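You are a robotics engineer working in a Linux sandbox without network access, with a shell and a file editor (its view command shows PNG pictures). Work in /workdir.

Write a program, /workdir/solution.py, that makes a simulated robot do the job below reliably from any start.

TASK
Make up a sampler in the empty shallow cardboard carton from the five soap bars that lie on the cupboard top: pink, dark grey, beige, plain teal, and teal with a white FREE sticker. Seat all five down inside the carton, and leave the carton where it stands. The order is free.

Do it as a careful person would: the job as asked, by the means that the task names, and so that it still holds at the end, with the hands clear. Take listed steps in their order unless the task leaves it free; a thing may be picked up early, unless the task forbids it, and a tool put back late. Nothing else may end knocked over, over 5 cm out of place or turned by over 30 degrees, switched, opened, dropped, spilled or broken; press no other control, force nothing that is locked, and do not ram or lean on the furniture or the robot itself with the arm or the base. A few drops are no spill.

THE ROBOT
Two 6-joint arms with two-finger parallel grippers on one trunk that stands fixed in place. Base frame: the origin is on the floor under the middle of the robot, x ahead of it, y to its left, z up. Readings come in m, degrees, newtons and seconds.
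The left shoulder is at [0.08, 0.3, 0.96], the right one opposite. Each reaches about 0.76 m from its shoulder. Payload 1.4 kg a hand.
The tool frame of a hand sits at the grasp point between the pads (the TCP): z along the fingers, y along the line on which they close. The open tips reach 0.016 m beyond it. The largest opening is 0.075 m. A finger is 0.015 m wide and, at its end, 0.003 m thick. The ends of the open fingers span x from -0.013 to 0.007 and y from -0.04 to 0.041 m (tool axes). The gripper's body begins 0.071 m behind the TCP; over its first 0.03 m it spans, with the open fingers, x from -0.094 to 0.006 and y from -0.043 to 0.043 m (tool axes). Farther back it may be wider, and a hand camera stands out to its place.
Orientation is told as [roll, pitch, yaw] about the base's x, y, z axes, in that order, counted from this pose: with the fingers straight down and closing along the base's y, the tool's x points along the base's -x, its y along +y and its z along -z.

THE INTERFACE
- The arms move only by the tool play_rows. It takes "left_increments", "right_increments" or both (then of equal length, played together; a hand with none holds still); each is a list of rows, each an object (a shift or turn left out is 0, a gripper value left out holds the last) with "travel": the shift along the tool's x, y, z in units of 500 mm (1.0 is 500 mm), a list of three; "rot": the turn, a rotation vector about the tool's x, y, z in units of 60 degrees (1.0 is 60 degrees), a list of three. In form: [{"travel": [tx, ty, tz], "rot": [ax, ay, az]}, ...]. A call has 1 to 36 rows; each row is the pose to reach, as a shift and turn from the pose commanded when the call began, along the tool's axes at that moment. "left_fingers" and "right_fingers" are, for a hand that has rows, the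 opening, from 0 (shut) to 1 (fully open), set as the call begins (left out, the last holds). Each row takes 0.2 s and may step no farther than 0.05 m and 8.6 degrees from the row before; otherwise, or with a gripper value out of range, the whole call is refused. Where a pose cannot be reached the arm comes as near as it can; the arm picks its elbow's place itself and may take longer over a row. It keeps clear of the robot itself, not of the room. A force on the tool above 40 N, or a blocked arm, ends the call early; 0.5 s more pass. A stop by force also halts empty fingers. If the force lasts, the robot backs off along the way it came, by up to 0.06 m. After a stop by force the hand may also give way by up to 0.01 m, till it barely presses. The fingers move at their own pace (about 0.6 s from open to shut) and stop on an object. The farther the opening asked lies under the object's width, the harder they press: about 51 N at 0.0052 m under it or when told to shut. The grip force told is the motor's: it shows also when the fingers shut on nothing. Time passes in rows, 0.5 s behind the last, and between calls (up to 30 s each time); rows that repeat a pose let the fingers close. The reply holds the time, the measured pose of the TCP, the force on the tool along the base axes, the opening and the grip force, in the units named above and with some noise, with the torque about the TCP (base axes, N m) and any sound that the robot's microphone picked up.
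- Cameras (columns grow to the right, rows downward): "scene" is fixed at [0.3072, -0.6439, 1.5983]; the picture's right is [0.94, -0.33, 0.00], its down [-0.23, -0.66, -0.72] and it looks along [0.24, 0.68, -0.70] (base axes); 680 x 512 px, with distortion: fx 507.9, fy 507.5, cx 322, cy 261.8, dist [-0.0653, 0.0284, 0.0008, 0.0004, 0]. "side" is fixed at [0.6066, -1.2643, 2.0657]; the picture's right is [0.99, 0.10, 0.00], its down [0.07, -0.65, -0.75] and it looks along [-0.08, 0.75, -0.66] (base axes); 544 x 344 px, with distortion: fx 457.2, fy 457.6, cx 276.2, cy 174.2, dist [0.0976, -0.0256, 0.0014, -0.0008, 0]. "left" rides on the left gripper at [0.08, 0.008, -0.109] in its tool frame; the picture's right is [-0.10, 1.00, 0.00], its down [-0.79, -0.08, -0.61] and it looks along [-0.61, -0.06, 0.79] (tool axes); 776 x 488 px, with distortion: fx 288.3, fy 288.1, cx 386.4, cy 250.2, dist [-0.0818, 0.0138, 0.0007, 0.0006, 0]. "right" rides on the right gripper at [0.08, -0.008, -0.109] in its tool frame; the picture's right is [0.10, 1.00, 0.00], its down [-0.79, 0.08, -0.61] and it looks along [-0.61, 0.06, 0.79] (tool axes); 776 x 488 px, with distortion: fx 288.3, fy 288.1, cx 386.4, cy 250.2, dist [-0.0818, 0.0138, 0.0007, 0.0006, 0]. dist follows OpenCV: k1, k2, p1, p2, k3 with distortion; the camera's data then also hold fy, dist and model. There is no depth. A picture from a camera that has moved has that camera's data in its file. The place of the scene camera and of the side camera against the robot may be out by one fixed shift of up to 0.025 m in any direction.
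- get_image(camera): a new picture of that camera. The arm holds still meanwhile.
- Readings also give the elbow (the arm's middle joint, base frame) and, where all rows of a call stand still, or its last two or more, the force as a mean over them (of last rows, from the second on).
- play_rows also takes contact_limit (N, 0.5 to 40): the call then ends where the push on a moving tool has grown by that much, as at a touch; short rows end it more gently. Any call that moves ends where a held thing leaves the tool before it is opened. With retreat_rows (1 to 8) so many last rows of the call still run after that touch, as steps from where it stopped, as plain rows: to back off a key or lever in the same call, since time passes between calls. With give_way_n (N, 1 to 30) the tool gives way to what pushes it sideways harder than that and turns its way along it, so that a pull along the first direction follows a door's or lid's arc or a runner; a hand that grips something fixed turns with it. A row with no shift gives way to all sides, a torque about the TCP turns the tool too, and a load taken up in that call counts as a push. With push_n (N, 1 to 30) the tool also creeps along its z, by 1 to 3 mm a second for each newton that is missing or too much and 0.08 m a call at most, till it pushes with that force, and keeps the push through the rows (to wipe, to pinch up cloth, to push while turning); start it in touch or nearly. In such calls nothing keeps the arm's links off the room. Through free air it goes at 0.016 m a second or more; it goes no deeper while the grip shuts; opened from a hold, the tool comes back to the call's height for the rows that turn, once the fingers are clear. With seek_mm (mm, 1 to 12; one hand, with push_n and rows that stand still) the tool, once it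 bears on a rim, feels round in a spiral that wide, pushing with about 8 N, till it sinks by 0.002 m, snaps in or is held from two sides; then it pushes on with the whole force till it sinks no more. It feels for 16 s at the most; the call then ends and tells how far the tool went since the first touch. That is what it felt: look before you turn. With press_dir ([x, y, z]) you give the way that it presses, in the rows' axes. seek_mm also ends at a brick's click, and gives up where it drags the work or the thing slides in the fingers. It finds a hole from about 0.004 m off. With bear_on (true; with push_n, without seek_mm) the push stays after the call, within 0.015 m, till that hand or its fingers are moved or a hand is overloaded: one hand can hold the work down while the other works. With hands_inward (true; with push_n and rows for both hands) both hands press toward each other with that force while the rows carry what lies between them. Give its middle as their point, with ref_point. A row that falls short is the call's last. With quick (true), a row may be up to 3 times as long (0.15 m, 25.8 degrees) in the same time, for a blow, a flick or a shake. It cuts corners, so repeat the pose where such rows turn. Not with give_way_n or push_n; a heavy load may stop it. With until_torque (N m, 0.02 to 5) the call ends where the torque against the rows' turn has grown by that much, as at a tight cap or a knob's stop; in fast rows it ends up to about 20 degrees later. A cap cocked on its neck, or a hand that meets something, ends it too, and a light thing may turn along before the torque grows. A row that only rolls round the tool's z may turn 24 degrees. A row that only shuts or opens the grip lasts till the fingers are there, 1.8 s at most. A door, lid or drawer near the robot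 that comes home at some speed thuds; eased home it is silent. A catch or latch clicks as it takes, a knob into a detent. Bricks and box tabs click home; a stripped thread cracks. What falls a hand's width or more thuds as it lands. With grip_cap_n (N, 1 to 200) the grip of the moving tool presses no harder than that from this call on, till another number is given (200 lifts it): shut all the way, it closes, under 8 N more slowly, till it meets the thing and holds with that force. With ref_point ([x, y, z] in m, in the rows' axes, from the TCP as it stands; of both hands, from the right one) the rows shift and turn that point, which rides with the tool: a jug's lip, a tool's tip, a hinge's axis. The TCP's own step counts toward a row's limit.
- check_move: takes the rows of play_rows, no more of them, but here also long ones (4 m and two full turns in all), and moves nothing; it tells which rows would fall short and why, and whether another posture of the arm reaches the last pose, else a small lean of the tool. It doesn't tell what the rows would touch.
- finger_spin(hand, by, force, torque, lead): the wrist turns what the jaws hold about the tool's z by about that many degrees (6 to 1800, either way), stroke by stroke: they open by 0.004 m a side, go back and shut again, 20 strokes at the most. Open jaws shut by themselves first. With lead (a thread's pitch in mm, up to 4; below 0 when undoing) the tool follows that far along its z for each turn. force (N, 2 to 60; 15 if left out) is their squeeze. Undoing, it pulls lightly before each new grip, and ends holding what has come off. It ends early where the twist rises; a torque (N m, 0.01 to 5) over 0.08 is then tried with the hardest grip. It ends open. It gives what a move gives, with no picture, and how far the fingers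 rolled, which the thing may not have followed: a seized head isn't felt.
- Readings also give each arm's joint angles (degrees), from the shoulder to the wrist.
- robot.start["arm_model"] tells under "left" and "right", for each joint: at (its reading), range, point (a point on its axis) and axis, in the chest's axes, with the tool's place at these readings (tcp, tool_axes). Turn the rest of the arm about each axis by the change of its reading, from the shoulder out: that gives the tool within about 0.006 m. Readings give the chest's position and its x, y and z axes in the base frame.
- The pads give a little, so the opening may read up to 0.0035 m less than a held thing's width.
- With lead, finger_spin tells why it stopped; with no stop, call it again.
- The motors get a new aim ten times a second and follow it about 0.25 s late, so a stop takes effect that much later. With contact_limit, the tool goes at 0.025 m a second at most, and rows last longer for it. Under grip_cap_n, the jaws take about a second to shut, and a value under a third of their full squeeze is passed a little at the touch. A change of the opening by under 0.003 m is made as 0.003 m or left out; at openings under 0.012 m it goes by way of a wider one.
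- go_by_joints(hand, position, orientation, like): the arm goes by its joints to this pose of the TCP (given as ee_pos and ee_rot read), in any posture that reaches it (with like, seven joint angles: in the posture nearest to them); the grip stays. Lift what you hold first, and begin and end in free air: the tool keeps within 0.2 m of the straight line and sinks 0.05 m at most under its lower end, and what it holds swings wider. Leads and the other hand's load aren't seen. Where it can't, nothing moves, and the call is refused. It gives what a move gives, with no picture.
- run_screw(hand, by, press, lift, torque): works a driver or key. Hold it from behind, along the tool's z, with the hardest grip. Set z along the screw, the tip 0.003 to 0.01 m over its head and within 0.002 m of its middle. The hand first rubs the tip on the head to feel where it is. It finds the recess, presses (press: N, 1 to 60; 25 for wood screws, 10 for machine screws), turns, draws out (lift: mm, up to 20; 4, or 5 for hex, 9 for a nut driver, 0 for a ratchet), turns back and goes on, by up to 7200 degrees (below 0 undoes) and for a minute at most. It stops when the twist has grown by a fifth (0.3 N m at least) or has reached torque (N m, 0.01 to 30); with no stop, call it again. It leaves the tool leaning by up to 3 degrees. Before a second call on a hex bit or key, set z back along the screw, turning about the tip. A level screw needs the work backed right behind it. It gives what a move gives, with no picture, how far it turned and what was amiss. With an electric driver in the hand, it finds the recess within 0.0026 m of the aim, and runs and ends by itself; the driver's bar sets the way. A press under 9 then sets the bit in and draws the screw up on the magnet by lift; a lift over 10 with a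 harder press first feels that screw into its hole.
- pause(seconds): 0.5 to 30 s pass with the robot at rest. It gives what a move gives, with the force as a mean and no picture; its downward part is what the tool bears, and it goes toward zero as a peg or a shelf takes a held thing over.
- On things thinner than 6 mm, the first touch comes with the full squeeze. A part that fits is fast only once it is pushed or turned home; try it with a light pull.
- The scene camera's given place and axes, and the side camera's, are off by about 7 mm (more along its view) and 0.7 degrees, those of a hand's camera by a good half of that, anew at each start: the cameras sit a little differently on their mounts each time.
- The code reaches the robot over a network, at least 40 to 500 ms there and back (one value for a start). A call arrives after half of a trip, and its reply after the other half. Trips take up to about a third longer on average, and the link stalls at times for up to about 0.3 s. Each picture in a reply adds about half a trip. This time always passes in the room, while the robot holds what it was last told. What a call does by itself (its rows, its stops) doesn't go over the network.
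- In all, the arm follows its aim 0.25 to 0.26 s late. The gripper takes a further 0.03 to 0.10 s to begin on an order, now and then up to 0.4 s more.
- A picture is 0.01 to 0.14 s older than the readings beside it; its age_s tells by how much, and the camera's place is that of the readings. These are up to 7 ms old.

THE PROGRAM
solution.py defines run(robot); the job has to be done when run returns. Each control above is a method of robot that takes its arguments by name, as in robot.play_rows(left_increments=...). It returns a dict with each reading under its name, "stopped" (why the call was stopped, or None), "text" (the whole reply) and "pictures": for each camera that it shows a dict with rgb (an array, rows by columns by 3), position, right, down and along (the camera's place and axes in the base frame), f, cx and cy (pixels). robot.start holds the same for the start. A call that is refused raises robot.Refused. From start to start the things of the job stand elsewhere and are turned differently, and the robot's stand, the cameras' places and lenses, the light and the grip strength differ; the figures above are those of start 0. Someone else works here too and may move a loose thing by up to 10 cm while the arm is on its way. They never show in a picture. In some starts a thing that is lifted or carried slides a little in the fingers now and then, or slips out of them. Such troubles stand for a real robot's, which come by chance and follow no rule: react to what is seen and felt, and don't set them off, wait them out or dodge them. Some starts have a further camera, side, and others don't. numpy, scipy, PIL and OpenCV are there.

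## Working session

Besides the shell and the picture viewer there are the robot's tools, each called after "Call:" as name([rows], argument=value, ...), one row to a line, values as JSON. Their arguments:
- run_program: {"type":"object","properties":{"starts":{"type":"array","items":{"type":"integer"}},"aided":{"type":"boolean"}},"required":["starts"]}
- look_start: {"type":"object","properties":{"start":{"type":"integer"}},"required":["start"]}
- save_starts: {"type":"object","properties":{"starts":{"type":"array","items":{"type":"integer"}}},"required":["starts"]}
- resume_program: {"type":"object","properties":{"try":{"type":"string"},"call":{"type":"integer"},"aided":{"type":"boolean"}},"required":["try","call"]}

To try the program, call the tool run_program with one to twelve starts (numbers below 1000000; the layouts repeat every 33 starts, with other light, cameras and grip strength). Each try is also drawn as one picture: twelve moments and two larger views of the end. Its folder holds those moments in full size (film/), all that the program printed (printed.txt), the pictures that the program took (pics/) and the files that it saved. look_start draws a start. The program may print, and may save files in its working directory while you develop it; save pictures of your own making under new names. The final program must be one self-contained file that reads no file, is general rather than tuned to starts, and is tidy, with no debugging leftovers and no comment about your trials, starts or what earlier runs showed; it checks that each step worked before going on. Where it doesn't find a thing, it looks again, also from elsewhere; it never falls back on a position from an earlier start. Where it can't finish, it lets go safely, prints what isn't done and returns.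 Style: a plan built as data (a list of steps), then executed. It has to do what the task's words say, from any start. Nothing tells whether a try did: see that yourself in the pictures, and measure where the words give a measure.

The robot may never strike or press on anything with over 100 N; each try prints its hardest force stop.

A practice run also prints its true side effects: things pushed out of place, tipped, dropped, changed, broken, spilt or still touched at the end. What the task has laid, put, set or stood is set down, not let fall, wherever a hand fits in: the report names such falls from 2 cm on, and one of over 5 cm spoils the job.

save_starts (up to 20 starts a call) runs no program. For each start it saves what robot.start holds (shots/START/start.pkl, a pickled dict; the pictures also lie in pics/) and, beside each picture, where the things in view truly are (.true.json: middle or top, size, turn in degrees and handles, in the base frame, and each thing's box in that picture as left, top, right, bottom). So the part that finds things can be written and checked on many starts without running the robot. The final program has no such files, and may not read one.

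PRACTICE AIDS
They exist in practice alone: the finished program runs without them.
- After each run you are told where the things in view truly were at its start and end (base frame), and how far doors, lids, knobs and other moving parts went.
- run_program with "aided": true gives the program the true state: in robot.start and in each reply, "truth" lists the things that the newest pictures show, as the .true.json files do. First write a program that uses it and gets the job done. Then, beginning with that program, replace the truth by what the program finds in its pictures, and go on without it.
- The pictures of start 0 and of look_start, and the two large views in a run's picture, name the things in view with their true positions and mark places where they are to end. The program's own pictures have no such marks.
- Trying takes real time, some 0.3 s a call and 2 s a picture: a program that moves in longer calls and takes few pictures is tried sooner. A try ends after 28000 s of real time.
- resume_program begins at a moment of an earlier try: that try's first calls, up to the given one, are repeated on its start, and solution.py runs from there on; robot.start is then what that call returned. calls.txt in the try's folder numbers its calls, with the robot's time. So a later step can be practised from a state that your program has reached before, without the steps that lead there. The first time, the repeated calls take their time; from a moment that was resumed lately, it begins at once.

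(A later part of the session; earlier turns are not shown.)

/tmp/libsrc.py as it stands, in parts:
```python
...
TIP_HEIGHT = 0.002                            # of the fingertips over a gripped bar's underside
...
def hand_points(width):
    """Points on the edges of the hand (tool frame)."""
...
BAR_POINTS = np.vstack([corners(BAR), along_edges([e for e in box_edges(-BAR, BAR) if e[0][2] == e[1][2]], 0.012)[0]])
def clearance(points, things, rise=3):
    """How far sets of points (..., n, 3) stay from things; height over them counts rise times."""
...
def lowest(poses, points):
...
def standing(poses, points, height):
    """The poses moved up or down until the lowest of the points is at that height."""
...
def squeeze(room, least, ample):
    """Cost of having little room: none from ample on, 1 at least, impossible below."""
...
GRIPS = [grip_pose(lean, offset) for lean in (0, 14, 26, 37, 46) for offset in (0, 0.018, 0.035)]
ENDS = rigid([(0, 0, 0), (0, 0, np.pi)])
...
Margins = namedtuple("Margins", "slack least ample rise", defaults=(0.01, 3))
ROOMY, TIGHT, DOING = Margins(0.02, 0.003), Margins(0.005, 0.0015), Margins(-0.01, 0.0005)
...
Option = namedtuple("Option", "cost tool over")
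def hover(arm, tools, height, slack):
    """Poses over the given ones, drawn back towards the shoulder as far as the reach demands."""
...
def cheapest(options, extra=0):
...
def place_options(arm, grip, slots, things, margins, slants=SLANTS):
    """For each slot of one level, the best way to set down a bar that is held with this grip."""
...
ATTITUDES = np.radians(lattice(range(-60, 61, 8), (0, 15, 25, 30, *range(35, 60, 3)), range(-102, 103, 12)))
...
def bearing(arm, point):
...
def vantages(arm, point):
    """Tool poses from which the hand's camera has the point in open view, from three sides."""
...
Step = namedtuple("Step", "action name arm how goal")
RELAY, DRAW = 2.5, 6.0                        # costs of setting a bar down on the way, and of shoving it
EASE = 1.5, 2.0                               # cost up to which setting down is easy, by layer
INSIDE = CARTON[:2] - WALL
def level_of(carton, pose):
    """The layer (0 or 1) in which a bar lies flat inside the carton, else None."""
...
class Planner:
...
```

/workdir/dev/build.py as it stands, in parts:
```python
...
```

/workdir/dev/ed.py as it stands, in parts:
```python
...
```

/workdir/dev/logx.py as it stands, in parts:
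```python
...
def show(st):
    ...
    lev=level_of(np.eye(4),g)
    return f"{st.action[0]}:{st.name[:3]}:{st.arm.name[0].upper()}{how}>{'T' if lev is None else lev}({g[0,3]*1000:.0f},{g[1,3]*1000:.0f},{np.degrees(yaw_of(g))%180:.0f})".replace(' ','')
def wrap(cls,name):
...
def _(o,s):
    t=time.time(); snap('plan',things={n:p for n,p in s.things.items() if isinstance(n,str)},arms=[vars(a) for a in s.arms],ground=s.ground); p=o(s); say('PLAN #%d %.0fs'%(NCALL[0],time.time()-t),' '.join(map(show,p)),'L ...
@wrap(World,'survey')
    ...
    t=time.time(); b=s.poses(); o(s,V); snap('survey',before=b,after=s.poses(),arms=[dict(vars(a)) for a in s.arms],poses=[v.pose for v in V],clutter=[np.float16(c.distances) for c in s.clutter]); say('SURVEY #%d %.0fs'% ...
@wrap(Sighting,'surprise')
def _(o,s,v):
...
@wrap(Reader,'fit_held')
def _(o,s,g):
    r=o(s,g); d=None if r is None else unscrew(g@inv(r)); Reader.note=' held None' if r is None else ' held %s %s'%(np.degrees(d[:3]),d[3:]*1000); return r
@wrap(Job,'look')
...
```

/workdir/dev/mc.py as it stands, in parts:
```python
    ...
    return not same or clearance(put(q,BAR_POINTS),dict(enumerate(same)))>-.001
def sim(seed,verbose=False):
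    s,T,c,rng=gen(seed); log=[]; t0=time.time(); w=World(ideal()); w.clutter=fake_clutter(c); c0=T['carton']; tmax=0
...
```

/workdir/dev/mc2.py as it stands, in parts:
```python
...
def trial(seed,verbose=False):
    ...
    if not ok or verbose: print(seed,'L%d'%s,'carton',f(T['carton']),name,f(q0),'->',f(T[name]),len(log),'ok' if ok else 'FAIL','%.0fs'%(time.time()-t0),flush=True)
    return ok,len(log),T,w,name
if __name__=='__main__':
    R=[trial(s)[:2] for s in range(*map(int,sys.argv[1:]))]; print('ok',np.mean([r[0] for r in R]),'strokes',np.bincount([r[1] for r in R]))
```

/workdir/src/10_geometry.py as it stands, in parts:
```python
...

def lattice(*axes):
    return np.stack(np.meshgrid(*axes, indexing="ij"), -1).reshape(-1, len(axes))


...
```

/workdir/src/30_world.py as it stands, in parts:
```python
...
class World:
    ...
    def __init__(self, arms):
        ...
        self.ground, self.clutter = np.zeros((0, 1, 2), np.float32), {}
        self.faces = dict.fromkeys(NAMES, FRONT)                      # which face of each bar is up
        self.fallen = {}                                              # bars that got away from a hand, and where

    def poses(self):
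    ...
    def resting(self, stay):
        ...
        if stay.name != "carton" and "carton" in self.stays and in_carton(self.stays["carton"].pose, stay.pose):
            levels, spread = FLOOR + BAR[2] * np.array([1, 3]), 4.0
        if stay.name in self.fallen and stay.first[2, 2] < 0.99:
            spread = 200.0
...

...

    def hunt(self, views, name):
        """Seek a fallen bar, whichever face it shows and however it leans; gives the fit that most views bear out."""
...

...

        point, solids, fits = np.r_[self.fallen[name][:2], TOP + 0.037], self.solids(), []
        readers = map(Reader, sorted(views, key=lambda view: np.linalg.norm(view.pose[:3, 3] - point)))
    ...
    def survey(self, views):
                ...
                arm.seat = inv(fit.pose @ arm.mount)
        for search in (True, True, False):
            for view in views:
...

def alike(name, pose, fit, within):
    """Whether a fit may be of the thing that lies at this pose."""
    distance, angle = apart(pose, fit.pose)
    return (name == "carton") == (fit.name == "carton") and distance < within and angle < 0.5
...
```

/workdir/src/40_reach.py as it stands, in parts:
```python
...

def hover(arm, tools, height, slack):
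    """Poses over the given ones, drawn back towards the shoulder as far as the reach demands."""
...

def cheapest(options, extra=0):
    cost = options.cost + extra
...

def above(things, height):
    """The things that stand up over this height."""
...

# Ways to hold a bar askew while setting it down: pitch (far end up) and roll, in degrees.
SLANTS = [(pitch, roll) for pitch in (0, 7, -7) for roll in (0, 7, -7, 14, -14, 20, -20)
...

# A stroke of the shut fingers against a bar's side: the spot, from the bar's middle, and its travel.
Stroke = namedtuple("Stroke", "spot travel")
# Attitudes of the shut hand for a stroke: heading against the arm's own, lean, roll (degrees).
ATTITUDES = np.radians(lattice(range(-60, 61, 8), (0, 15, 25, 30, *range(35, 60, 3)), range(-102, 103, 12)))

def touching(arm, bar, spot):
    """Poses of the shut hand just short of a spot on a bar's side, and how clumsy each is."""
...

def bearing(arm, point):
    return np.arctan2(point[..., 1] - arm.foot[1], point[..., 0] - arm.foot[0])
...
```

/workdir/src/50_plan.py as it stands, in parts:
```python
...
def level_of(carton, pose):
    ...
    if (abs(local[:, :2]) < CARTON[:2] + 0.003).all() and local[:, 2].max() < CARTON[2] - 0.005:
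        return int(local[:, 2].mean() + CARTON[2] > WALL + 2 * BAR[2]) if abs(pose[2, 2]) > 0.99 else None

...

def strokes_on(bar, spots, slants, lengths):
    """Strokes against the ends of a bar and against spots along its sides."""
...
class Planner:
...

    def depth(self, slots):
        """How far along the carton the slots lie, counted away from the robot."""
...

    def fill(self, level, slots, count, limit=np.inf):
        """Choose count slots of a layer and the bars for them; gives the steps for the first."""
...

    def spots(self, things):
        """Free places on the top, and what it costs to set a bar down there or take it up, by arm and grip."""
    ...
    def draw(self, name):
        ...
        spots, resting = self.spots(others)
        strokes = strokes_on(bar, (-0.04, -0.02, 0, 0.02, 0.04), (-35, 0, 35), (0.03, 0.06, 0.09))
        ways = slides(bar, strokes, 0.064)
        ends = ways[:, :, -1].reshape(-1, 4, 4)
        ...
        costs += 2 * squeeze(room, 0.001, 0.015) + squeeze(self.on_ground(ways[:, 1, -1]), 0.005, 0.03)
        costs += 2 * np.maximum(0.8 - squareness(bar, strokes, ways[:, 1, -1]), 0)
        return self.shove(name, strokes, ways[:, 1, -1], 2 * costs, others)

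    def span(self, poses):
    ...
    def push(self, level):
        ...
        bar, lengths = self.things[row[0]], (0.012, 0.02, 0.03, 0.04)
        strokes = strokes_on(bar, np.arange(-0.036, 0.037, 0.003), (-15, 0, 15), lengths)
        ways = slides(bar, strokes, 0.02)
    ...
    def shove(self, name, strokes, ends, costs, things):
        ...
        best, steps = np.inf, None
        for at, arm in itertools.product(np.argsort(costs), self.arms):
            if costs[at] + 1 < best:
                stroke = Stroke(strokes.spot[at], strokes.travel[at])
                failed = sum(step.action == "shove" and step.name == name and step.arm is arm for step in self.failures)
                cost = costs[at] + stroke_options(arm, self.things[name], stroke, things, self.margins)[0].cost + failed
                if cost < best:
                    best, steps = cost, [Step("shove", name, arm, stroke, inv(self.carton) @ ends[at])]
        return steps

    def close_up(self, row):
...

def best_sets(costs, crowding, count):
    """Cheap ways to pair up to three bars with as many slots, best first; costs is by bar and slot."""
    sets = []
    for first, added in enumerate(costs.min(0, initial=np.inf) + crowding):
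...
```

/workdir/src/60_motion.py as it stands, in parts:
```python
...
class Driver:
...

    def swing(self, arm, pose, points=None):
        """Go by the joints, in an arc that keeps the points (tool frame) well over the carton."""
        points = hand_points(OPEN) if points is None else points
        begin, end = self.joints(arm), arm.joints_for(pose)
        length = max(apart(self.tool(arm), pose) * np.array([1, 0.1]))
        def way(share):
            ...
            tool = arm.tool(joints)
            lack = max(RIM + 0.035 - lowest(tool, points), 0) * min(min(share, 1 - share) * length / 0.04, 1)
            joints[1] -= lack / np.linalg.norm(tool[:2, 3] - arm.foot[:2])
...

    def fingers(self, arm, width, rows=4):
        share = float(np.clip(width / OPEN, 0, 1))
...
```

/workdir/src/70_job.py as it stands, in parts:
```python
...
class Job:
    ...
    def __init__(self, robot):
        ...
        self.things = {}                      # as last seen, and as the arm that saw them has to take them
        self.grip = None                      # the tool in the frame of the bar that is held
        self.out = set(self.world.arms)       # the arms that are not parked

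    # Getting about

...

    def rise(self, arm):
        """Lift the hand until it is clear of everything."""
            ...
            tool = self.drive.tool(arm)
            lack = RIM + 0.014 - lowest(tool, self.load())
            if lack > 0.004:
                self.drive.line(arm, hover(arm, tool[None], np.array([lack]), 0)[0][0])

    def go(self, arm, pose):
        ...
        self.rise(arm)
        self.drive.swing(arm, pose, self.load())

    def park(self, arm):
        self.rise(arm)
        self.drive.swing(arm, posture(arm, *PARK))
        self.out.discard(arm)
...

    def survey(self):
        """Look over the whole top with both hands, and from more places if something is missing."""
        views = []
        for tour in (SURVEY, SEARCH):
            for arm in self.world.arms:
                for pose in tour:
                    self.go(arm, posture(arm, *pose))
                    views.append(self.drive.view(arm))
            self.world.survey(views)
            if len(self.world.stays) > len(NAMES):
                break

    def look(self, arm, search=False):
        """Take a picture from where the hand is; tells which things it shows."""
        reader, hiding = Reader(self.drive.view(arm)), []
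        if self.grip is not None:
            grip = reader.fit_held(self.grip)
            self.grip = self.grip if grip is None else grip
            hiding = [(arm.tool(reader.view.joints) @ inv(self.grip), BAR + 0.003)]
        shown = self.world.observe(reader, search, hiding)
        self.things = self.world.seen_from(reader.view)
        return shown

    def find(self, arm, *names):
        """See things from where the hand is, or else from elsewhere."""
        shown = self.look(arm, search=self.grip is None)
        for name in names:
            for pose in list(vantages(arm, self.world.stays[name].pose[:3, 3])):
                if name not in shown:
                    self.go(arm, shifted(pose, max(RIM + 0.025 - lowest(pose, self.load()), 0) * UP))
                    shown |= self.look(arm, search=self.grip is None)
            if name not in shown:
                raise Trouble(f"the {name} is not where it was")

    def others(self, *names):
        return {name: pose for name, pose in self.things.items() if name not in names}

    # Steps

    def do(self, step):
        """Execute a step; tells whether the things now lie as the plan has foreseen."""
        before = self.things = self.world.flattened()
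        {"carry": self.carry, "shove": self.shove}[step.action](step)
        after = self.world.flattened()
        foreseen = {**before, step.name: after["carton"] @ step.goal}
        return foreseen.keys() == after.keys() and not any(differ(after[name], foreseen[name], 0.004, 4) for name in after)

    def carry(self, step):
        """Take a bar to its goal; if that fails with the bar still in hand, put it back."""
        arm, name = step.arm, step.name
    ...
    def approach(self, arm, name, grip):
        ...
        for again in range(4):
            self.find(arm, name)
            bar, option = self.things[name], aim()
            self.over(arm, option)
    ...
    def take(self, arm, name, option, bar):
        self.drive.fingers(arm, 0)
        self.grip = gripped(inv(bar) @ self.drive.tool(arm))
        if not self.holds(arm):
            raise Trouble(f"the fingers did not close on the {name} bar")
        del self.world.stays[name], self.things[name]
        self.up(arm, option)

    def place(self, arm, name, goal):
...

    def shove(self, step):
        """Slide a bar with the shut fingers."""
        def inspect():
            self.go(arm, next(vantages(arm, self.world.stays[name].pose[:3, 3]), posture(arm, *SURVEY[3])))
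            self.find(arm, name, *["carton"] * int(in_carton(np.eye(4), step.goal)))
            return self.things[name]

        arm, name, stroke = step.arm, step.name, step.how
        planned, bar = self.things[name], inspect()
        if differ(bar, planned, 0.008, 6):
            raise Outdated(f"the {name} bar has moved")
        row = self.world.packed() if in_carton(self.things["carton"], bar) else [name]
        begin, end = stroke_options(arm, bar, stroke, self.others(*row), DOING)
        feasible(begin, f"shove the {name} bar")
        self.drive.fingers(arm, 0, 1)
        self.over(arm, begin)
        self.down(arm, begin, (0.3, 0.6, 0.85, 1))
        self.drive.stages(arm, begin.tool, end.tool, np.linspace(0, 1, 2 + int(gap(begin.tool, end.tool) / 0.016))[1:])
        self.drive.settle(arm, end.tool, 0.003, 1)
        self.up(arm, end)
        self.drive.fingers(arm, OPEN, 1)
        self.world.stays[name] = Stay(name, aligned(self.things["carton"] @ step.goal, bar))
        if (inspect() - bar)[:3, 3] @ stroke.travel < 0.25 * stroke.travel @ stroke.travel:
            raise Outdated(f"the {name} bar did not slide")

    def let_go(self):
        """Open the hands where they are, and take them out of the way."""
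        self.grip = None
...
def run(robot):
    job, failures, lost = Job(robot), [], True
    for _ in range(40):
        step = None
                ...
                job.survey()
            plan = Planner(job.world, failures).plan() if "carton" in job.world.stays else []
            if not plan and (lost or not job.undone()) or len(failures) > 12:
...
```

```bash
cd /workdir/dev; cat > e4.py <<'E'
from ed import *
# ---- world
sub(W,'''        self.faces = dict.fromkeys(NAMES, FRONT)                      # which face of each bar is up
        self.fallen = {}                                              # bars that got away from a hand, and where
''','''        self.faces = dict.fromkeys(NAMES, FRONT)    # which face of each bar is up
        self.astray = {}                            # bars that may have tumbled, and about where
''')
sub(W,'''np.array([1, 3]), 4.0
        if stay.name in self.fallen and''','''np.array([1, 3, 5]), 4.0
        if stay.name in self.astray and''')
sub(W,'self.fallen[name][:2]','self.astray[name][:2]')
between(W,'        for search in (True, True, False):','\n\ndef alike','''        for turn in range(3):
            for view in views:
                view.sightings = []
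                view.locate()
            self.regroup([(view, fit) for view in views for fit in self.read(Reader(view), turn < 2)], before)
            self.solve((1000, 300, 100, 30, 10, 4, 4))
            if turn < 2 and "carton" not in self.stays:
                pose = find_carton(np.mean([Reader(view).carton_votes() for view in views], axis=0))
                if pose is not None:
                    self.stays["carton"] = Stay("carton", aligned(pose, before.get("carton", pose)))
            for name in self.astray:
                fit = turn == 1 and name not in self.stays and self.hunt(views, name)
                if fit:
                    before[name] = self.begin(name, fit).pose
        self.astray = {name: point for name, point in self.astray.items()
                       if name not in self.stays or not lies_flat(self.stays[name].first)}
        if "carton" in self.stays:
            for name, pose in packed.items():
                self.stays.setdefault(name, Stay(name, self.stays["carton"].pose @ pose))
            self.note_ground()
            self.clutter = {Clutter(views, self.poses(), self.ground): rigid(shift=(TOP + CARTON[2]) * UP)}
''')
sub(W,'stay.first[2, 2] < 0.99','not lies_flat(stay.first)')
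sub(G,'def lattice(','''def lies_flat(pose):
    return pose[2, 2] > 0.99


def lattice(''')
# ---- reach
between(R,'def hover(','def cheapest','''def hover(arm, tools, lifts, slack):
    """The poses lifted so, and drawn back towards the shoulder as far as the reach demands."""
    inward = arm.foot - tools[..., :3, 3]
    inward *= (1, 1, 0) / np.linalg.norm(inward[..., :2], axis=-1, keepdims=True)
    overs, short = tools.copy(), np.ones(len(tools), bool)
    for back in (0, 0.008, 0.016, 0.028, 0.045):
        overs[short, :3, 3] = (tools[:, :3, 3] + back * inward + lifts)[short]
        short[short] = arm.slack(overs[short]) < slack
    return overs, ~short


def rate(arm, tools, points, things, margins, ceiling=RIM, upward=UP):
    """The options of bringing the points, which ride with the tool, from over the ceiling down to each pose."""
    slack, least, ample, rise = margins
    cost, overs = 0.6 * squeeze(arm.slack(tools), slack, 0.2), tools.copy()
    room, live = np.full(len(tools), -1.0), np.flatnonzero(np.isfinite(cost))
    if len(live):
        heights = tools[live, 2, :3] @ points.T + tools[live, 2, 3:]
        points = points[heights.min(0) < max(ceiling + 0.003 + ample / rise, heights.min(1).max() + 0.001)]
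        room[live] = clearance(put(tools[live], points), things, rise)
        live = live[room[live] >= least]
    if len(live):
        lifts = np.outer(np.maximum(ceiling + 0.014 - lowest(tools[live], points), 0.01), upward / upward[2])
        overs[live], reached = hover(arm, tools[live], lifts, slack)
        room[live[~reached]] = -1
        way = (overs - tools)[:, :3, 3]
        aslant = live[way[live, :2].any(1)]
        for share in (0.2, 0.4, 0.6, 0.8):
            passing = put(tools[aslant], points) + share * way[aslant, None]
            room[aslant] = np.minimum(room[aslant], clearance(passing, things))
    return Option(cost + 2 * squeeze(room, least, ample), tools, overs)


''')
between(R,'def above(','# Ways to hold a bar askew','''def top_of(name, pose):
    return put(pose, corners(half_of(name)))[:, 2].max()


def above(things, height):
    """The things that stand up over this height."""
    return {name: pose for name, pose in things.items() if top_of(name, pose) > height + 0.008}


def pick_option(arm, grip, bar, things, margins):
    """The best way to take a bar with this grip; the closing fingers may turn it a little."""
    if bar[2, 2] < 0.55:
        return Option(np.inf, None, None)
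    turns, pivot = np.radians([0, -7, 7]), rigid(shift=(grip[0, 3], 0, 0))
    bars = (bar @ ENDS[:, None] @ pivot @ rigid(np.outer(turns, UP)) @ inv(pivot)).reshape(-1, 4, 4)
    hand, ground = hand_points(OPEN), max(lowest(bar, BAR_POINTS), TOP)
    things = above(things, ground)
    shallower = np.maximum(ground + TIP_HEIGHT - lowest(bars @ grip, hand), 0) / bar[2, 2]    # if the bar leans
    tools = bars @ rigid(shift=np.outer(shallower, UP)) @ grip
    options = rate(arm, tools, hand, things, margins, max(top_of("bar", bar), RIM), bar[:3, 2])
    room = clearance(put(bars, BAR_POINTS), things)
    jostling = squeeze(room - min(room[0], 0), -0.004, 0) + squeeze(-shallower, -0.009, -0.002)
    return cheapest(options, 3 * np.tile(abs(turns), 2) + jostling + 10 * abs(grip[0, 3]))


''')
sub(R,'''# A stroke of the shut fingers against a bar's side: the spot, from the bar's middle, and its travel.
Stroke = namedtuple("Stroke", "spot travel")
''','''# A stroke of the shut fingers: the spot (from the bar's middle), its travel, and whether they
# drag the bar by its top instead of pushing its side.
Stroke = namedtuple("Stroke", "spot travel drag")
''')
between(R,'def touching(','def bearing','''def attitudes_at(arm, point, roll_limit=np.pi):
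    """Poses of the hand at a point that are not far out of reach."""
    heading, lean, roll = ATTITUDES[abs(ATTITUDES[:, 2]) < roll_limit].T
    poses = hand_pose(point, heading + bearing(arm, point), lean) @ rigid(np.outer(roll, UP))
    return poses[arm.slack(poses) > -0.3]


def touching(arm, bar, spot):
    """Poses of the shut hand at a spot on a bar's side, how clumsy each is, and the way off the spot."""
    points, ground = hand_points(0.0), bar[2, 3] - BAR[2]
    tips, body = points[points[:, 2] > -0.05], points[points[:, 2] <= -0.05]
    spot = spot @ bar[:3, :3]
    axis = np.argmax(abs(spot) / BAR)
    outward, sideways = bar[:3, axis] * np.sign(spot[axis]), bar[:3, 1 - axis]
    contact = bar[:3, 3] + BAR[axis] * outward + spot[1 - axis] * sideways
    attitudes = attitudes_at(arm, contact)
    tools = np.concatenate([standing(attitudes, tips, ground + height) for height in (0.0065, 0.009)])
    placed = put(tools, tips) - contact
    depth = np.where(placed[..., 2] < BAR[2] + 0.001, -placed @ outward, -np.inf)
    leading = depth > depth.max(1, keepdims=True) - 0.003
    beside = (placed @ sideways * leading).sum(1) / leading.sum(1)
    tools[:, :3, 3] += np.outer(depth.max(1), outward) - np.outer(beside, sideways)
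    clumsy = (60 * (lowest(tools, tips) - ground) + squeeze(lowest(tools, body) - ground, 0.006, 0.015)
              + 2 * np.maximum(tools[:, :3, 2] @ outward, 0) + abs(tools[:, :3, 2] @ sideways)
              + squeeze(clearance(put(tools, body), {"bar": bar}), 0.003, 0.01))
    return tools[np.isfinite(clumsy)], clumsy[np.isfinite(clumsy)], outward


def pressing(arm, bar, spot):
    """The same for a spot on a bar's top, where the pads hold only if the hand is hardly rolled."""
    points, contact = hand_points(0.0), bar[:3, 3] + spot
    tools = attitudes_at(arm, contact, 0.5)
    placed = put(tools, points[points[:, 2] > 0.01])
    tools[:, :3, 3] += contact - placed[np.arange(len(tools)), placed[..., 2].argmin(1)]
    clumsy = (squeeze(lowest(tools, points[points[:, 2] <= -0.05]) - TOP, 0.018, 0.035)
              + 2 * abs(tools[:, 2, 1]) + np.linalg.norm(tools[:, :2, 2], axis=1))
    return tools[np.isfinite(clumsy)], clumsy[np.isfinite(clumsy)], UP / 2


def stroke_options(arm, bar, stroke, things, margins):
    """The best way to make a stroke, as the options of its beginning and its end; the hand may turn between them."""
    def rated(tools):
        wider = Margins(margins.slack, margins.least + 0.005, 0.022, 1)
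        return rate(arm, tools, hand_points(0.0), things, wider, max(top_of("bar", bar), RIM))

    tools, clumsy, outward = (pressing if stroke.drag else touching)(arm, bar, stroke.spot)
    if not len(tools):
        return [Option(np.inf, None, None)] * 2
    begins = rated(shifted(tools, 0.006 * outward))
    ends = rated(shifted(tools, stroke.travel)) if np.isfinite(begins.cost).any() else begins
    some = np.argsort(begins.cost + clumsy)[:150]
    turns = np.arccos(np.clip((np.einsum("aij,bij->ab", tools[some, :3, :3], tools[:, :3, :3]) - 1) / 2, -1, 1))
    costs = (begins.cost + clumsy)[some, None] / 2 + (ends.cost + clumsy) / 2 + turns + 3 * turns**2
    best, first, last = np.inf, 0, 0
    for row, end in zip(*np.unravel_index(np.argsort(costs, axis=None)[:60], costs.shape)):
        if costs[row, end] < best:
            between = rated(blend(begins.tool[some[row]], ends.tool[end], np.arange(1, 6) / 6))
            best, first, last = min((best, first, last), (costs[row, end] + between.cost.max(), some[row], end))
    return Option(best, begins.tool[first], begins.over[first]), Option(best, ends.tool[last], ends.over[last])


''')
# ---- planner
sub(P,'if abs(pose[2, 2]) > 0.99 else None','if lies_flat(pose) else None')
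between(P,'def strokes_on(','    def depth(self','''def pushes_on(bar, spots, slants, lengths):
    """Strokes against the ends of a bar and against spots along its sides."""
    sides = [((x, y * BAR[1], 0), -y * np.pi / 2) for x in spots for y in (-1, 1)]
    sides += [((x * BAR[0], y / 2, 0), (1 + x) * np.pi / 2) for x in (-1, 1) for y in spots]
    return [Stroke(bar[:3, :3] @ spot, length * flat(0, 0, 0, yaw_of(bar) + inward + slant)[:3, 0], False)
            for spot, inward in sides for slant in np.radians(slants) for length in lengths]


def drags_on(bar, spots, lengths):
    """Strokes to all sides from what is uppermost over spots along a bar."""
    height = (BAR / np.maximum(abs(bar[2, :3]), 1e-6)).min()
    return [Stroke(spot * bar[:3, 0] + height * UP, length * flat(0, 0, 0, heading)[:3, 0], True)
            for spot in spots for heading in np.radians(range(0, 360, 30)) for length in lengths]


def slides(bar, strokes, radius):
    """The poses that a bar passes through, by stroke, guess and time; friction holds it at about that radius."""
    spot, travel, drag = (np.array(column)[:, None] for column in zip(*strokes))
    guesses = np.array([[-1], [0], [1]])
    spot = spot + 0.002 * guesses * np.cross(UP, travel) / np.linalg.norm(travel, axis=2, keepdims=True)
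    lever, step, turn, poses = spot, travel / 6 * np.where(drag[..., None], 0.75 + 0.25 * guesses, 1), 0, []
    for count in range(1, 7):
        turn = turn + UP * np.cross(lever, step) / (radius**2 + (spot**2).sum(2, keepdims=True))
        lever = put(rigid(turn), spot[..., None, :])[..., 0, :]
        poses.append(rigid(turn, bar[:3, 3] + spot + count * step - lever) @ shifted(bar, -bar[:3, 3]))
    return np.stack(poses, 2)


def squareness(bar, stroke, end):
    """Cosine of the angle at which a stroke meets the side of the bar, at its beginning or at its end."""
    inward = -np.trunc(stroke.spot @ bar[:3, :3] / BAR * 1.001)
    return min(pose[:3, :3] @ inward @ stroke.travel for pose in (bar, end)) / np.linalg.norm(stroke.travel)


class Planner:
    """Builds the list of steps that fills the carton: three bars on its floor and two on them."""

    def __init__(self, world, failures, slipped):
        self.arms, self.ground, self.failures = world.arms, world.ground, failures
        self.things, self.slipped, self.margins = world.flattened(), set(slipped), ROOMY
        self.carton = self.things["carton"]
        self.away = self.carton[:3, 0] * np.sign(self.carton[:2, 0] @ self.carton[:2, 3])

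    def plan(self):
        """The steps as far as they can be foreseen, which is up to the first shove."""
        plan = []
        while len(plan) < 12 and all(step.action == "carry" for step in plan):
            steps = self.clear_up() or self.next_steps()
            if not steps:
                break
            for step in steps:
                self.things[step.name] = self.carton @ step.goal
                self.slipped.discard(step.name)
            plan += steps
        return plan

    def bars(self, level):
        return [name for name in NAMES if name in self.things and level_of(self.carton, self.things[name]) == level]

    def loose(self):
        """The bars that lie flat on the top."""
        return [name for name in self.bars(None)
                if lies_flat(self.things[name]) and not in_carton(self.carton, self.things[name])]

    def without(self, *names):
        return {name: pose for name, pose in self.things.items() if name not in names}

    def clear_up(self):
        """Lay a bar that has fallen into the carton, or leans anywhere, back on the top; or else dislodge it."""
        strays = (self.slipped & self.things.keys()).union(self.bars(None)).difference(self.loose())
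        for name in sorted(strays, key=lambda name: -self.things[name][2, 3]):
            for self.margins in (ROOMY, TIGHT):
                spots, resting = self.spots(self.without(name))
                costs = self.picking(name)[..., None] + resting
                if np.isfinite(costs.min()):
                    best = costs.min((0, 1)).argmin()
                    return [self.carry(name, costs[..., best], spots[best])]
            steps = name in self.bars(None) and self.dislodge(name)
            if steps:
                return steps
        return None

    def next_steps(self):
        """Fill the layer at ease if that can be; else by feeding bars in and pushing them on; else anyhow."""
        level, loose = int(len(self.bars(0)) >= 3), self.loose()
        slots, count = SLOTS[level], min(len(loose), 2 if level else 3 - len(self.bars(0)))
        feed = slots[(abs(slots[:, 0, 0]) < 0.01) & (abs(slots[:, 1, 3]) < 0.008)
                     & (abs(self.depth(slots) + 0.025) < 0.03)]
        for self.margins in (ROOMY, TIGHT):
            picking, draw = {name: self.picking(name) for name in loose}, functools.cache(self.draw)
            fill = functools.partial(self.fill, picking, draw)
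            if any(np.isfinite(costs.min()) for costs in picking.values()):
                steps = (fill(level, slots, count, EASE[level]) or self.push(level) or fill(level, feed, 1, EASE[level])
                         or fill(level, slots, count) or fill(level, feed, 1))
            else:
                steps = next(filter(None, map(draw, loose)), None)
            if steps or not loose:
                return steps
        return fill(level, slots, 1) or fill(1 - level, SLOTS[1 - level], 1)

''')
between(P,'    def fill(self','    def spots(self','''    def fill(self, picking, draw, level, slots, count, limit=np.inf):
        """Choose count slots of a layer and loose bars for them; gives the steps for the first."""
        loose, slots = list(picking), self.carton @ slots
        if self.bars(level):
            slots = slots[finger_room(slots, np.array([self.things[n] for n in self.bars(level)])).min(1) > 0.006]
        wobbly = self.wobbliness(level, slots)
        slots, wobbly = slots[np.isfinite(wobbly)], wobbly[np.isfinite(wobbly)]
        if not len(slots):
            return None
        fixed, costs = self.without(*loose), []
        placing = self.placing(slots, fixed) + wobbly
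        usable = placing.min((0, 1)) < limit
        slots, placing = slots[usable], placing[..., usable]
        for name in loose:
            picks = picking[name][..., None]
            if np.isinf(picks.min()):           # to be drawn to the arm of its side, and best left till last
                own = np.array([[[arm.side * self.things[name][1, 3] >= 0]] for arm in self.arms])
                picks = np.where(own, DRAW + 10 * slots[:, 0, 3], np.inf)
            costs.append(np.minimum((picks + placing).min((0, 1)), picks.min((0, 1)) + RELAY + placing.min((0, 1))))
        for pairs in best_sets(np.array(costs), 2.5 * squeeze(finger_room(slots, slots), 0.010, 0.020), count)[:60:4]:
            bars, chosen = zip(*sorted(pairs, key=lambda pair: -slots[pair[1], 0, 3]))
            name, chosen = loose[bars[0]], slots[list(chosen)]
            if all(self.placing(chosen[[k]], {**fixed, **dict(enumerate(chosen[:k]))}).min() < limit + 0.5
                   for k in range(1, count)):
                steps = draw(name) if np.isinf(picking[name].min()) else self.move(name, picking[name], chosen[0])
                if steps:
                    return steps
        return None

    def carry(self, name, costs, pose):
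        """The step that carries a bar to a pose with the cheapest arm and grip."""
        arm, grip = np.unravel_index(costs.argmin(), costs.shape)
        return Step("carry", name, self.arms[arm], GRIPS[grip], inv(self.carton) @ pose)

    def move(self, name, picking, slot):
        """Carry a bar to its slot, if need be by way of a spot where it can be taken afresh."""
        others = self.without(name)
        placing = self.placing(slot[None], others)[..., 0]
        direct = picking + placing
        if direct.min() > picking.min() + RELAY + placing.min():
            spots, resting = self.spots(others)
            first, second = picking[..., None] + resting, placing[..., None] + resting
            total = first.min((0, 1)) + second.min((0, 1))
            if total.min() < direct.min():
                best = (total + np.linalg.norm(spots[:, :3, 3] - self.things[name][:3, 3], axis=1)).argmin()
                return [self.carry(name, first[..., best], spots[best]), self.carry(name, second[..., best], slot)]
        return [self.carry(name, direct, slot)] if np.isfinite(direct.min()) else None

''')
sub(P,'''        strokes = strokes_on(bar, (-0.04, -0.02, 0, 0.02, 0.04), (-35, 0, 35), (0.03, 0.06, 0.09))
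''','''        strokes = (pushes_on(bar, (-0.04, -0.02, 0, 0.02, 0.04), (-30, 0, 30), (0.03, 0.06, 0.09))
                   + drags_on(bar, (-0.035, 0, 0.035), (0.045, 0.08)))
''')
sub(P,'''        costs += 2 * np.maximum(0.8 - squareness(bar, strokes, ways[:, 1, -1]), 0)
        return self.shove(name, strokes, ways[:, 1, -1], 2 * costs, others)
''','''        costs += [2 * max(0.9 - squareness(bar, stroke, end), 0) for stroke, end in zip(strokes, ways[:, 1, -1])]
        return self.shove(name, strokes, ways[:, 1, -1], 2 * costs, others)

    def dislodge(self, name):
        """Drag a bar that leans, or stands on edge, to where it has most room to lie flat."""
        bar, others = self.things[name], self.without(name)
        strokes = drags_on(bar, (-0.025, 0, 0.025), [0.05])
        height = FLOOR + 3 * BAR[2] if in_carton(self.carton, bar) else TOP + BAR[2]
        ends = np.array([flat(*(bar[:3, 3] + 0.75 * stroke.travel)[:2], height, yaw_of(bar)) for stroke in strokes])
        points = put(inv(self.carton) @ ends, corners(BAR))
        room = ((INSIDE - abs(points[..., :2])).min((1, 2)) if in_carton(self.carton, bar)
                else self.footprint_room(ends, others))
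        costs = 300 * (room.max() - room) + squeeze(self.on_ground(ends), -0.02, 0.02)
        return self.shove(name, strokes, ends, costs, others)
''')
sub(P,'strokes = strokes_on(bar, np.arange','strokes = pushes_on(bar, np.arange')
between(P,'        for at, arm in itertools.product(np.argsort(costs), self.arms):','\n\ndef best_sets','''        for at, arm in itertools.product(np.argsort(costs), self.arms):
            if costs[at] + 1 < best:
                failed = sum(step.action == "shove" and step.name == name and step.arm is arm
                             and step.how.drag == strokes[at].drag for step in self.failures)
                making = stroke_options(arm, self.things[name], strokes[at], things, self.margins)[0].cost + failed
                if costs[at] + making < best:
                    best, steps = costs[at] + making, [Step("shove", name, arm, strokes[at], inv(self.carton) @ ends[at])]
        return steps
''')
# ---- motion
sub(M,'''    def fingers(self''','''    def drag(self, arm, pose):
        """Go along a line, bearing down lightly all the way."""
        begin, end = arm.reading(self.reply), arm.frames(arm.joints_for(pose))[-1]
        way = blend(begin, end, np.maximum(np.arange(-8, 17) / 16, 0))
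        self.play(arm, way, push_n=2, press_dir=(-begin[2, :3]).tolist())

    def fingers(self''')
# ---- job
sub(J,'''        self.out = set(self.world.arms)       # the arms that are not parked
''','''        self.out = set(self.world.arms)       # the arms that are not parked
        self.slipped = set()                  # the bars that have been taken up and not set down since
''')
sub(J,'hover(arm, tool[None], np.array([lack]), 0)','hover(arm, tool[None], lack * UP, 0)')
between(J,'    def survey(self):','    def others(self','''    def survey(self):
        """Look over the whole top with both hands, and from more places if something is missing."""
        views = []
        for tour in (SURVEY, SEARCH):
            for arm in self.world.arms:
                closer = [pose for point in self.world.astray.values() for pose in vantages(arm, point)]
                for pose in [posture(arm, *pose) for pose in tour] + closer * (tour is SEARCH):
                    self.go(arm, shifted(pose, max(RIM + 0.045 - lowest(pose, self.load()), 0) * UP))
                    views.append(self.drive.view(arm))
            self.world.survey(views)
            if len(self.world.stays) > len(NAMES) and not self.world.astray:
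                break

    def look(self, arm, search=False):
        """Take a picture from where the hand is; tells which things it shows."""
        reader, hiding = Reader(self.drive.view(arm)), []
        if self.grip is not None:
            grip = reader.fit_held(self.world.faces[self.held], self.grip)
            self.grip = self.grip if grip is None else grip
            hiding = [(arm.tool(reader.view.joints) @ inv(self.grip), BAR + 0.003)]
        shown = self.world.observe(reader, search, hiding)
        self.things = self.world.seen_from(reader.view)
        return shown

    def viewpoints(self, arm, name):
        """Pairs (arm, pose) from which to look at a thing; the other arm's help where little shows to this one."""
        def hidden(viewer, tool):
            label = put(pose, lattice(*np.linspace(-LABEL_HALF, LABEL_HALF, 5).T, [BAR[2]]))
            return in_sight((tool @ viewer.mount)[:3, 3], label, self.world.solids([name])).mean() < 0.5

        pose, viewers = self.world.stays[name].pose, self.world.arms if self.grip is None else [arm]
        pairs = [(viewer, shifted(tool, max(self.ceiling() + 0.025 - lowest(tool, self.load()), 0) * UP))
                 for viewer in viewers for tool in vantages(viewer, pose[:3, 3])]
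        return sorted(pairs, key=lambda pair: (name != "carton" and hidden(*pair), pair[0] is not arm))

    def find(self, arm, *names, from_here=True):
        """See things from where the hand is, or else from elsewhere."""
        shown = self.look(arm, search=self.grip is None) if from_here else set()
        for name in names:
            for viewer, pose in self.viewpoints(arm, name):
                if name not in shown:
                    self.go(viewer, pose)
                    shown |= self.look(viewer, search=self.grip is None)
            if name not in shown:
                raise Trouble(f"the {name} is not where it was")
        return self.things[names[0]]

''')
sub(J,'''    def rise(self, arm):''','''    def ceiling(self):
        return max([RIM, *(top_of(name, pose) for name, pose in self.world.poses().items() if name != "carton")])

    def rise(self, arm):''')
sub(J,'lack = RIM + 0.014 - lowest(tool, self.load())','lack = self.ceiling() + 0.014 - lowest(tool, self.load())')
sub(J,'self.drive.swing(arm, pose, self.load())','self.drive.swing(arm, pose, self.load(), self.ceiling())')
sub(J,'self.drive.swing(arm, posture(arm, *PARK))','self.drive.swing(arm, posture(arm, *PARK), self.load(), self.ceiling())')
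sub(M,'''    def swing(self, arm, pose, points=None):
        """Go by the joints, in an arc that keeps the points (tool frame) well over the carton."""
        points = hand_points(OPEN) if points is None else points
''','''    def swing(self, arm, pose, points, ceiling):
        """Go by the joints, in an arc that keeps the points (tool frame) well over the ceiling."""
''')
sub(M,'max(RIM + 0.035 - lowest(tool, points), 0)','max(ceiling + 0.035 - lowest(tool, points), 0)')
sub(J,'''        self.grip = None                      # the tool in the frame of the bar that is held
''','''        self.held, self.grip = None, None     # the bar last taken, and while it is held the tool in its frame
''')
sub(J,'''        {"carry": self.carry, "shove": self.shove}[step.action](step)
''','''        try:
            {"carry": self.carry, "shove": self.shove}[step.action](step)
        except Trouble as trouble:
            if not isinstance(trouble, Outdated):
                self.world.astray[step.name] = self.world.poses().get(step.name, self.drive.tool(step.arm))[:3, 3]
            raise
''')
sub(J,'''            self.find(arm, name)
            bar, option = self.things[name], aim()''','''            bar, option = self.find(arm, name), aim()''')
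sub(J,'''        self.grip = gripped(inv(bar) @ self.drive.tool(arm))''','''        self.held, self.grip = name, gripped(inv(bar) @ self.drive.tool(arm))''')
sub(J,'''        del self.world.stays[name], self.things[name]
''','''        del self.world.stays[name], self.things[name]
        self.slipped.add(name)
''')
sub(J,'''        self.grip = None
        self.world.stays[name] = Stay(name, flat(*bar[:2, 3], slot[2, 3], yaw_of(bar)))
''','''        self.grip = None
        self.world.stays[name] = Stay(name, flat(*bar[:2, 3], slot[2, 3], yaw_of(bar)))
        self.slipped.discard(name)
''')
between(J,'    def shove(self, step):','    def let_go','''    def shove(self, step):
        """Slide a bar with the shut fingers."""
        arm, name, stroke = step.arm, step.name, step.how
        planned, names = self.things[name], [name, "carton"][:1 + in_carton(np.eye(4), step.goal)]
        bar = self.find(arm, *names, from_here=False)
        row = self.world.packed() if in_carton(self.things["carton"], bar) and not stroke.drag else [name]
        begin, end = stroke_options(arm, bar, stroke, self.others(*row), DOING)
        self.over(arm, feasible(begin, f"shove the {name} bar"))
        self.look(arm, search=True)
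        if differ(self.things[name], planned, 0.008, 6):
            raise Outdated(f"the {name} bar has moved")
        self.drive.fingers(arm, 0, 2)
        self.down(arm, begin, (0.3, 0.6, 0.85, 1))
        if stroke.drag:
            self.drive.drag(arm, end.tool)
            self.rise(arm)
        else:
            count = 1 + int(gap(begin.tool, end.tool) / 0.016)
            self.drive.stages(arm, begin.tool, end.tool, np.arange(1, count + 1) / count)
            self.drive.settle(arm, end.tool, 0.003, 1)
            self.up(arm, end)
        self.drive.fingers(arm, OPEN, 1)
        self.world.stays[name] = Stay(name, aligned(self.things["carton"] @ step.goal, bar))
        if not differ(self.find(arm, *names, from_here=False), bar, np.linalg.norm(stroke.travel) / 4, 5):
            raise Outdated(f"the {name} bar did not slide")

''')
sub(J,'Planner(job.world, failures)','Planner(job.world, failures, job.slipped)')
E
python3 e4.py; grep -n "Planner(\|Stroke(\|close_up\|P.row\|def show" *.py | grep -v '^e[0-9]' | cut -c1-170
```

```text
dragx.py:15:                way=slides(bar,Stroke((spot*(1,1,0))[None],tr[None]),.064)[0,1]
dropx.py:3:    plan=[s for s in Planner(job.world,[]).plan() if s.action=='carry' and level_of(np.eye(4),s.goal) is not None]
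logx.py:10:def show(st):
mc.py:20:        w.stays={n:Stay(n,p) for n,p in T.items()}; P=Planner(w,[])
mc.py:30:                q=slides(T[st.name],Stroke((st.how.spot+d*rng.normal(0,.002))[None],tr[None]),(.02 if inside else .064)*np.exp(rng.normal(0,.2)))[0,1,-1]
mc.py:33:        lev=level_of(T['carton'],T[st.name]); row=P.row(lev) if st.action=='shove' and lev is not None else []
mc.py:34:        P.things[st.name]=q; P.close_up(row); T={n:P.things[n] for n in T}
mc2.py:13:        w.stays={n:Stay(n,p) for n,p in T.items()}; w.note_ground(); P=Planner(w,[]); st=None
mc2.py:20:        T[name]=slides(T[name],Stroke((st.how.spot+d*rng.normal(0,.003))[None],st.how.travel[None]*.95),.064*np.exp(rng.normal(0,.2)))[0,1,-1]
probe1.py:1:def show(tag,r):
rp.py:11:        P=Planner(world_at(sys.argv[1],int(call)),[]); t=time.time(); p=P.plan(); print(call,'%.0fs'%(time.time()-t),' '.join(map(show,p)),'LEFT'*bool(P.bars(Non
snaps.py:25:def show_looks(run,calls,cols=3,w=520,key='after'):
t10.py:3:def show(st):
t10.py:8:    w=World(ideal()); w.stays={n:Stay(n,p) for n,p in T.items()}; w.note_ground(); w.clutter=fake_clutter(c); P=Planner(w,[]); t=time.time(); plan=P.plan()
t19.py:3:w=world_at('021_start18',257); P=Planner(w,[]); name='plain teal'
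t19.py:10:                st=Stroke(strokes.spot[at],strokes.travel[at])
```

```bash
cd /workdir/dev; cat > e5.py <<'E'
from ed import *
between(J,'    def shove(self, step):','        if stroke.drag:','''    def shove(self, step):
        """Slide a bar with the shut fingers."""
        def check():
            if differ(self.things[name], planned, 0.008, 6):
                raise Outdated(f"the {name} bar has moved")

        arm, name, stroke = step.arm, step.name, step.how
        planned, names = self.things[name], [name, "carton"][:1 + in_carton(np.eye(4), step.goal)]
        bar = self.find(arm, *names, from_here=False)
        check()
        row = self.world.packed() if in_carton(self.things["carton"], bar) and not stroke.drag else [name]
        begin, end = stroke_options(arm, bar, stroke, self.others(*row), DOING)
        feasible(begin, f"shove the {name} bar")
        self.drive.fingers(arm, 0, 1)
        self.over(arm, begin)
        self.look(arm, search=True)
        check()
        self.down(arm, begin, (0.3, 0.6, 0.85, 1))
''')
sub(J,'''                self.world.astray[step.name] = self.world.poses().get(step.name, self.drive.tool(step.arm))[:3, 3]
''','''                self.world.lose(step.name, self.drive.tool(step.arm))
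''')
sub(J,'''        self.slipped.discard(name)
''','''        self.world.astray.pop(name, None)
        self.slipped.discard(name)
''')
sub(W,'''    def hunt(self''','''    def lose(self, name, hand):
        """Note that a bar may have tumbled: from where it lay, or else from the hand at this pose."""
        self.astray[name] = np.r_[self.poses().get(name, hand)[:2, 3], TOP + 0.037]

    def hunt(self''')
sub(W,'np.r_[self.astray[name][:2], TOP + 0.037], self.solids(), []','self.astray[name], self.solids(), []')
sub(R,'''    jostling = squeeze(room - min(room[0], 0), -0.004, 0) + squeeze(-shallower, -0.009, -0.002)
    return cheapest(options, 3 * np.tile(abs(turns), 2) + jostling + 10 * abs(grip[0, 3]))''','''    jostling = squeeze(room if lies_flat(bar) else room - room[0], -0.004, 0)
    insecure = squeeze(-shallower, -0.009, -0.002) + 10 * abs(grip[0, 3])
    return cheapest(options, 3 * np.tile(abs(turns), 2) + jostling + insecure)''')
sub(J,'for _ in range(40):','for _ in range(60):')
for f in ('dropx.py','mc.py','mc2.py','rp.py','t10.py','t19.py'):
    s=open(f).read().replace('Planner(w,[])','Planner(w,[],())').replace('Planner(job.world,[])','Planner(job.world,[],())').replace('int(call)),[])','int(call)),[],())'); open(f,'w').write(s)
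sub('mc.py','slides(T[st.name],Stroke((st.how.spot+d*rng.normal(0,.002))[None],tr[None]),(.02 if inside else .064)*np.exp(rng.normal(0,.2)))[0,1,-1]','slides(T[st.name],[Stroke(st.how.spot+d*rng.normal(0,.002),tr,st.how.drag)],(.02 if inside else .064)*np.exp(rng.normal(0,.2)))[0,rng.integers(3) if st.how.drag else 1,-1]')
sub('mc.py','P.close_up(row)','close_up(P,row)')
sub('mc.py','def sim(','''def close_up(P,row):
    for before, name in zip(row, row[1:]):
        P.things[name] = shifted(P.things[name], max(P.span(P.things[before])[1] - P.span(P.things[name])[0], 0) * P.away)
def sim(''')
sub('mc2.py','slides(T[name],Stroke((st.how.spot+d*rng.normal(0,.003))[None],st.how.travel[None]*.95),.064*np.exp(rng.normal(0,.2)))[0,1,-1]','slides(T[name],[Stroke(st.how.spot+d*rng.normal(0,.003),st.how.travel*.95+(0 if st.how.drag else d*(st.how.travel@np.cross(UP,-np.trunc(st.how.spot@T[name][:3,:3]/BAR*1.001)@T[name][:3,:3].T))*-.5),st.how.drag)],.064*np.exp(rng.normal(0,.2)))[0,rng.integers(3) if st.how.drag else 1,-1]')
sub('mc2.py','return ok,len(log),T,w,name','return ok,len(log),sum(l[0]=="D" for l in log),T,w,name')
sub('mc2.py','trial(s)[:2]','trial(s)[:3]'); sub('mc2.py',"np.bincount([r[1] for r in R]))","np.bincount([r[1] for r in R]),'drags',sum(r[2] for r in R))")
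for f in ('logx.py','t10.py'): sub(f,'{st.action[0]}:','''{'D' if st.action=='shove' and st.how.drag else st.action[0]}:''')
sub('logx.py','''def _(o,s,g):
    r=o(s,g)''','''def _(o,s,face,g):
    r=o(s,face,g)''')
sub('logx.py','''@wrap(Sighting,'surprise')''','''@wrap(World,'hunt')
def _(o,s,V,n):
    t=time.time(); f=o(s,V,n); say('HUNT',n,s.astray[n]*1000,'%.0fs'%(time.time()-t),f and (f.face,round(f.quality,2),pp(f.pose))); return f
@wrap(Sighting,'surprise')''')
sub('logx.py',"ground=s.ground); p=o(s)","ground=s.ground,slipped=set(s.slipped)); p=o(s)")
sub('logx.py',"' '.join(map(show,p)),'LEFT' if s.bars(None) else '')","' '.join(map(show,p)))")
E
python3 e5.py; export OMP_NUM_THREADS=1 OPENBLAS_NUM_THREADS=1; python3 rp.py 021_start18 28 129 208 257 & python3 rp.py 021_start19 28;  python3 rp.py 021_start15 28; wait
```

```text
28 9s c:bei:L(37,0)>0(82,-7,90) c:pin:L(37,0)>0(0,-7,90) s:dar:R([37,34],[-59,10])>T(-282,-104,13) LEFT
28 12s c:sti:R(26,0)>0(82,-7,90) c:bei:L(37,0)>0(0,-7,90) c:dar:R(26,0)>0(-82,0,90) c:pla:L(46,35)>1(37,-7,90) c:pin:L(37,18)>1(-62,0,75) 
28 4s c:pin:L(37,0)>0(41,0,90) s:pin:L([-30,1],[39,-2])>0(1,-0,90) LEFT
129 7s c:pin:L(37,18)>1(62,0,75) D:pla:L([0,0],[0,80])>T(130,-151,40) LEFT
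208 1s D:pla:L([0,0],[0,80])>T(153,-136,39) LEFT
257 1s D:pla:L([0,0],[0,80])>T(152,-136,39) LEFT
```

```bash
cd /workdir/dev; export OMP_NUM_THREADS=1 OPENBLAS_NUM_THREADS=1; (timeout 560 python3 mc2.py 0 200 > /tmp/a.txt 2>&1 &  timeout 560 python3 mc.py 0 24 > /tmp/b.txt 2>&1; wait); cat /tmp/a.txt; cut -c1-420 /tmp/b.txt
```

```text
61 L8 carton (500,-40|90) plain teal (757,68|171) -> (742,62|159) 2 FAIL 3s
197 L18 carton (514,-18|87) plain teal (697,36|58) -> (704,65|59) 1 FAIL 4s
ok 0.99 strokes [137  51   9   1   0   2] drags 3
0 L19 carton(392,-99|149) 16s max6s 5 ok  
1 L9 carton(604,-68|-28) 11s max3s 6 ok  
2 L19 carton(396,-85|82) 15s max6s 5 ok  
3 L16 carton(624,39|-24) 17s max4s 12 ok  
4 L13 carton(561,24|-44) 12s max3s 6 ok  
5 L13 carton(578,-12|-42) 14s max3s 8 ok  
6 L16 carton(619,62|48) 10s max3s 6 ok  
7 L18 carton(533,-44|6) 14s max5s 5 ok  
8 L13 carton(603,14|-39) 9s max3s 6 ok  
9 L8 carton(505,-28|150) 16s max5s 6 ok  
10 L13 carton(554,15|-131) 12s max4s 6 ok  
11 L2 carton(431,-51|154) 21s max6s 6 ok  
12 L6 carton(576,-6|-97) 10s max3s 5 ok  
13 L17 carton(691,-81|161) 17s max3s 15 ok  
14 L17 carton(700,-61|17) 12s max6s 2 FAIL ['pink', 'beige', 'plain teal'] tight !c:dar:R(46,0)>0(-60,-6,180) !c:sti:R(46,0)>1(-52,-9,15)
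15 L18 carton(505,-20|-127) 15s max5s 5 ok  
16 L5 carton(607,72|-172) 14s max2s 9 ok  
17 L14 carton(485,0|-41) 16s max5s 5 ok  
18 L19 carton(408,-86|23) 20s max6s 6 ok  
19 L11 carton(531,17|79) 12s max4s 5 ok  
20 L19 carton(418,-113|-154) 19s max6s 6 ok  
21 L6 carton(562,21|173) 13s max4s 6 ok  
22 L13 carton(574,-9|176) 13s max3s 7 ok  
23 L0 carton(659,14|127) 26s max11s 14 ok  
```

```bash
cd /workdir/dev; cat > injx.py <<'E'
INJ=dict(rng=None,n=0,done=0)
@wrap(Job,'place')
def _(o,job,arm,name,goal):
    if INJ['rng'] is None: INJ['rng']=np.random.default_rng(int(abs(job.things['carton'][0,3])*1e7)); INJ['at']=set(INJ['rng'].choice(6,2,replace=False))
    rng=INJ['rng']; c=job.things['carton']
    if level_of(np.eye(4),goal) is None: return o(job,arm,name,goal)
    INJ['n']+=1
    if INJ['n']-1 not in INJ['at']: return o(job,arm,name,goal)
    opt=cheapest(place_options(arm,job.grip,(c@goal)[None],{'carton':c},DOING))
    begin,end=job.drive.joints(arm),arm.joints_for(opt.over); want=rng.uniform(-.02,.03)
    for sh in np.linspace(0,1,60):
        t=arm.tool(begin+sh*(end-begin)); p=(inv(c)@t@inv(job.grip))[:2,3]
        if (CARTON[:2]-abs(p)).min()>want: break
    job.go(arm,shifted(t,max(RIM+.035-lowest(t,job.load()),0)*UP)); job.drive.fingers(arm,OPEN)
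    say('DROP',name,'inside by %.0f'%(want*1000)); raise Trouble('injected drop')
E
python3 build.py logx.py
```

```text
(no output)
```

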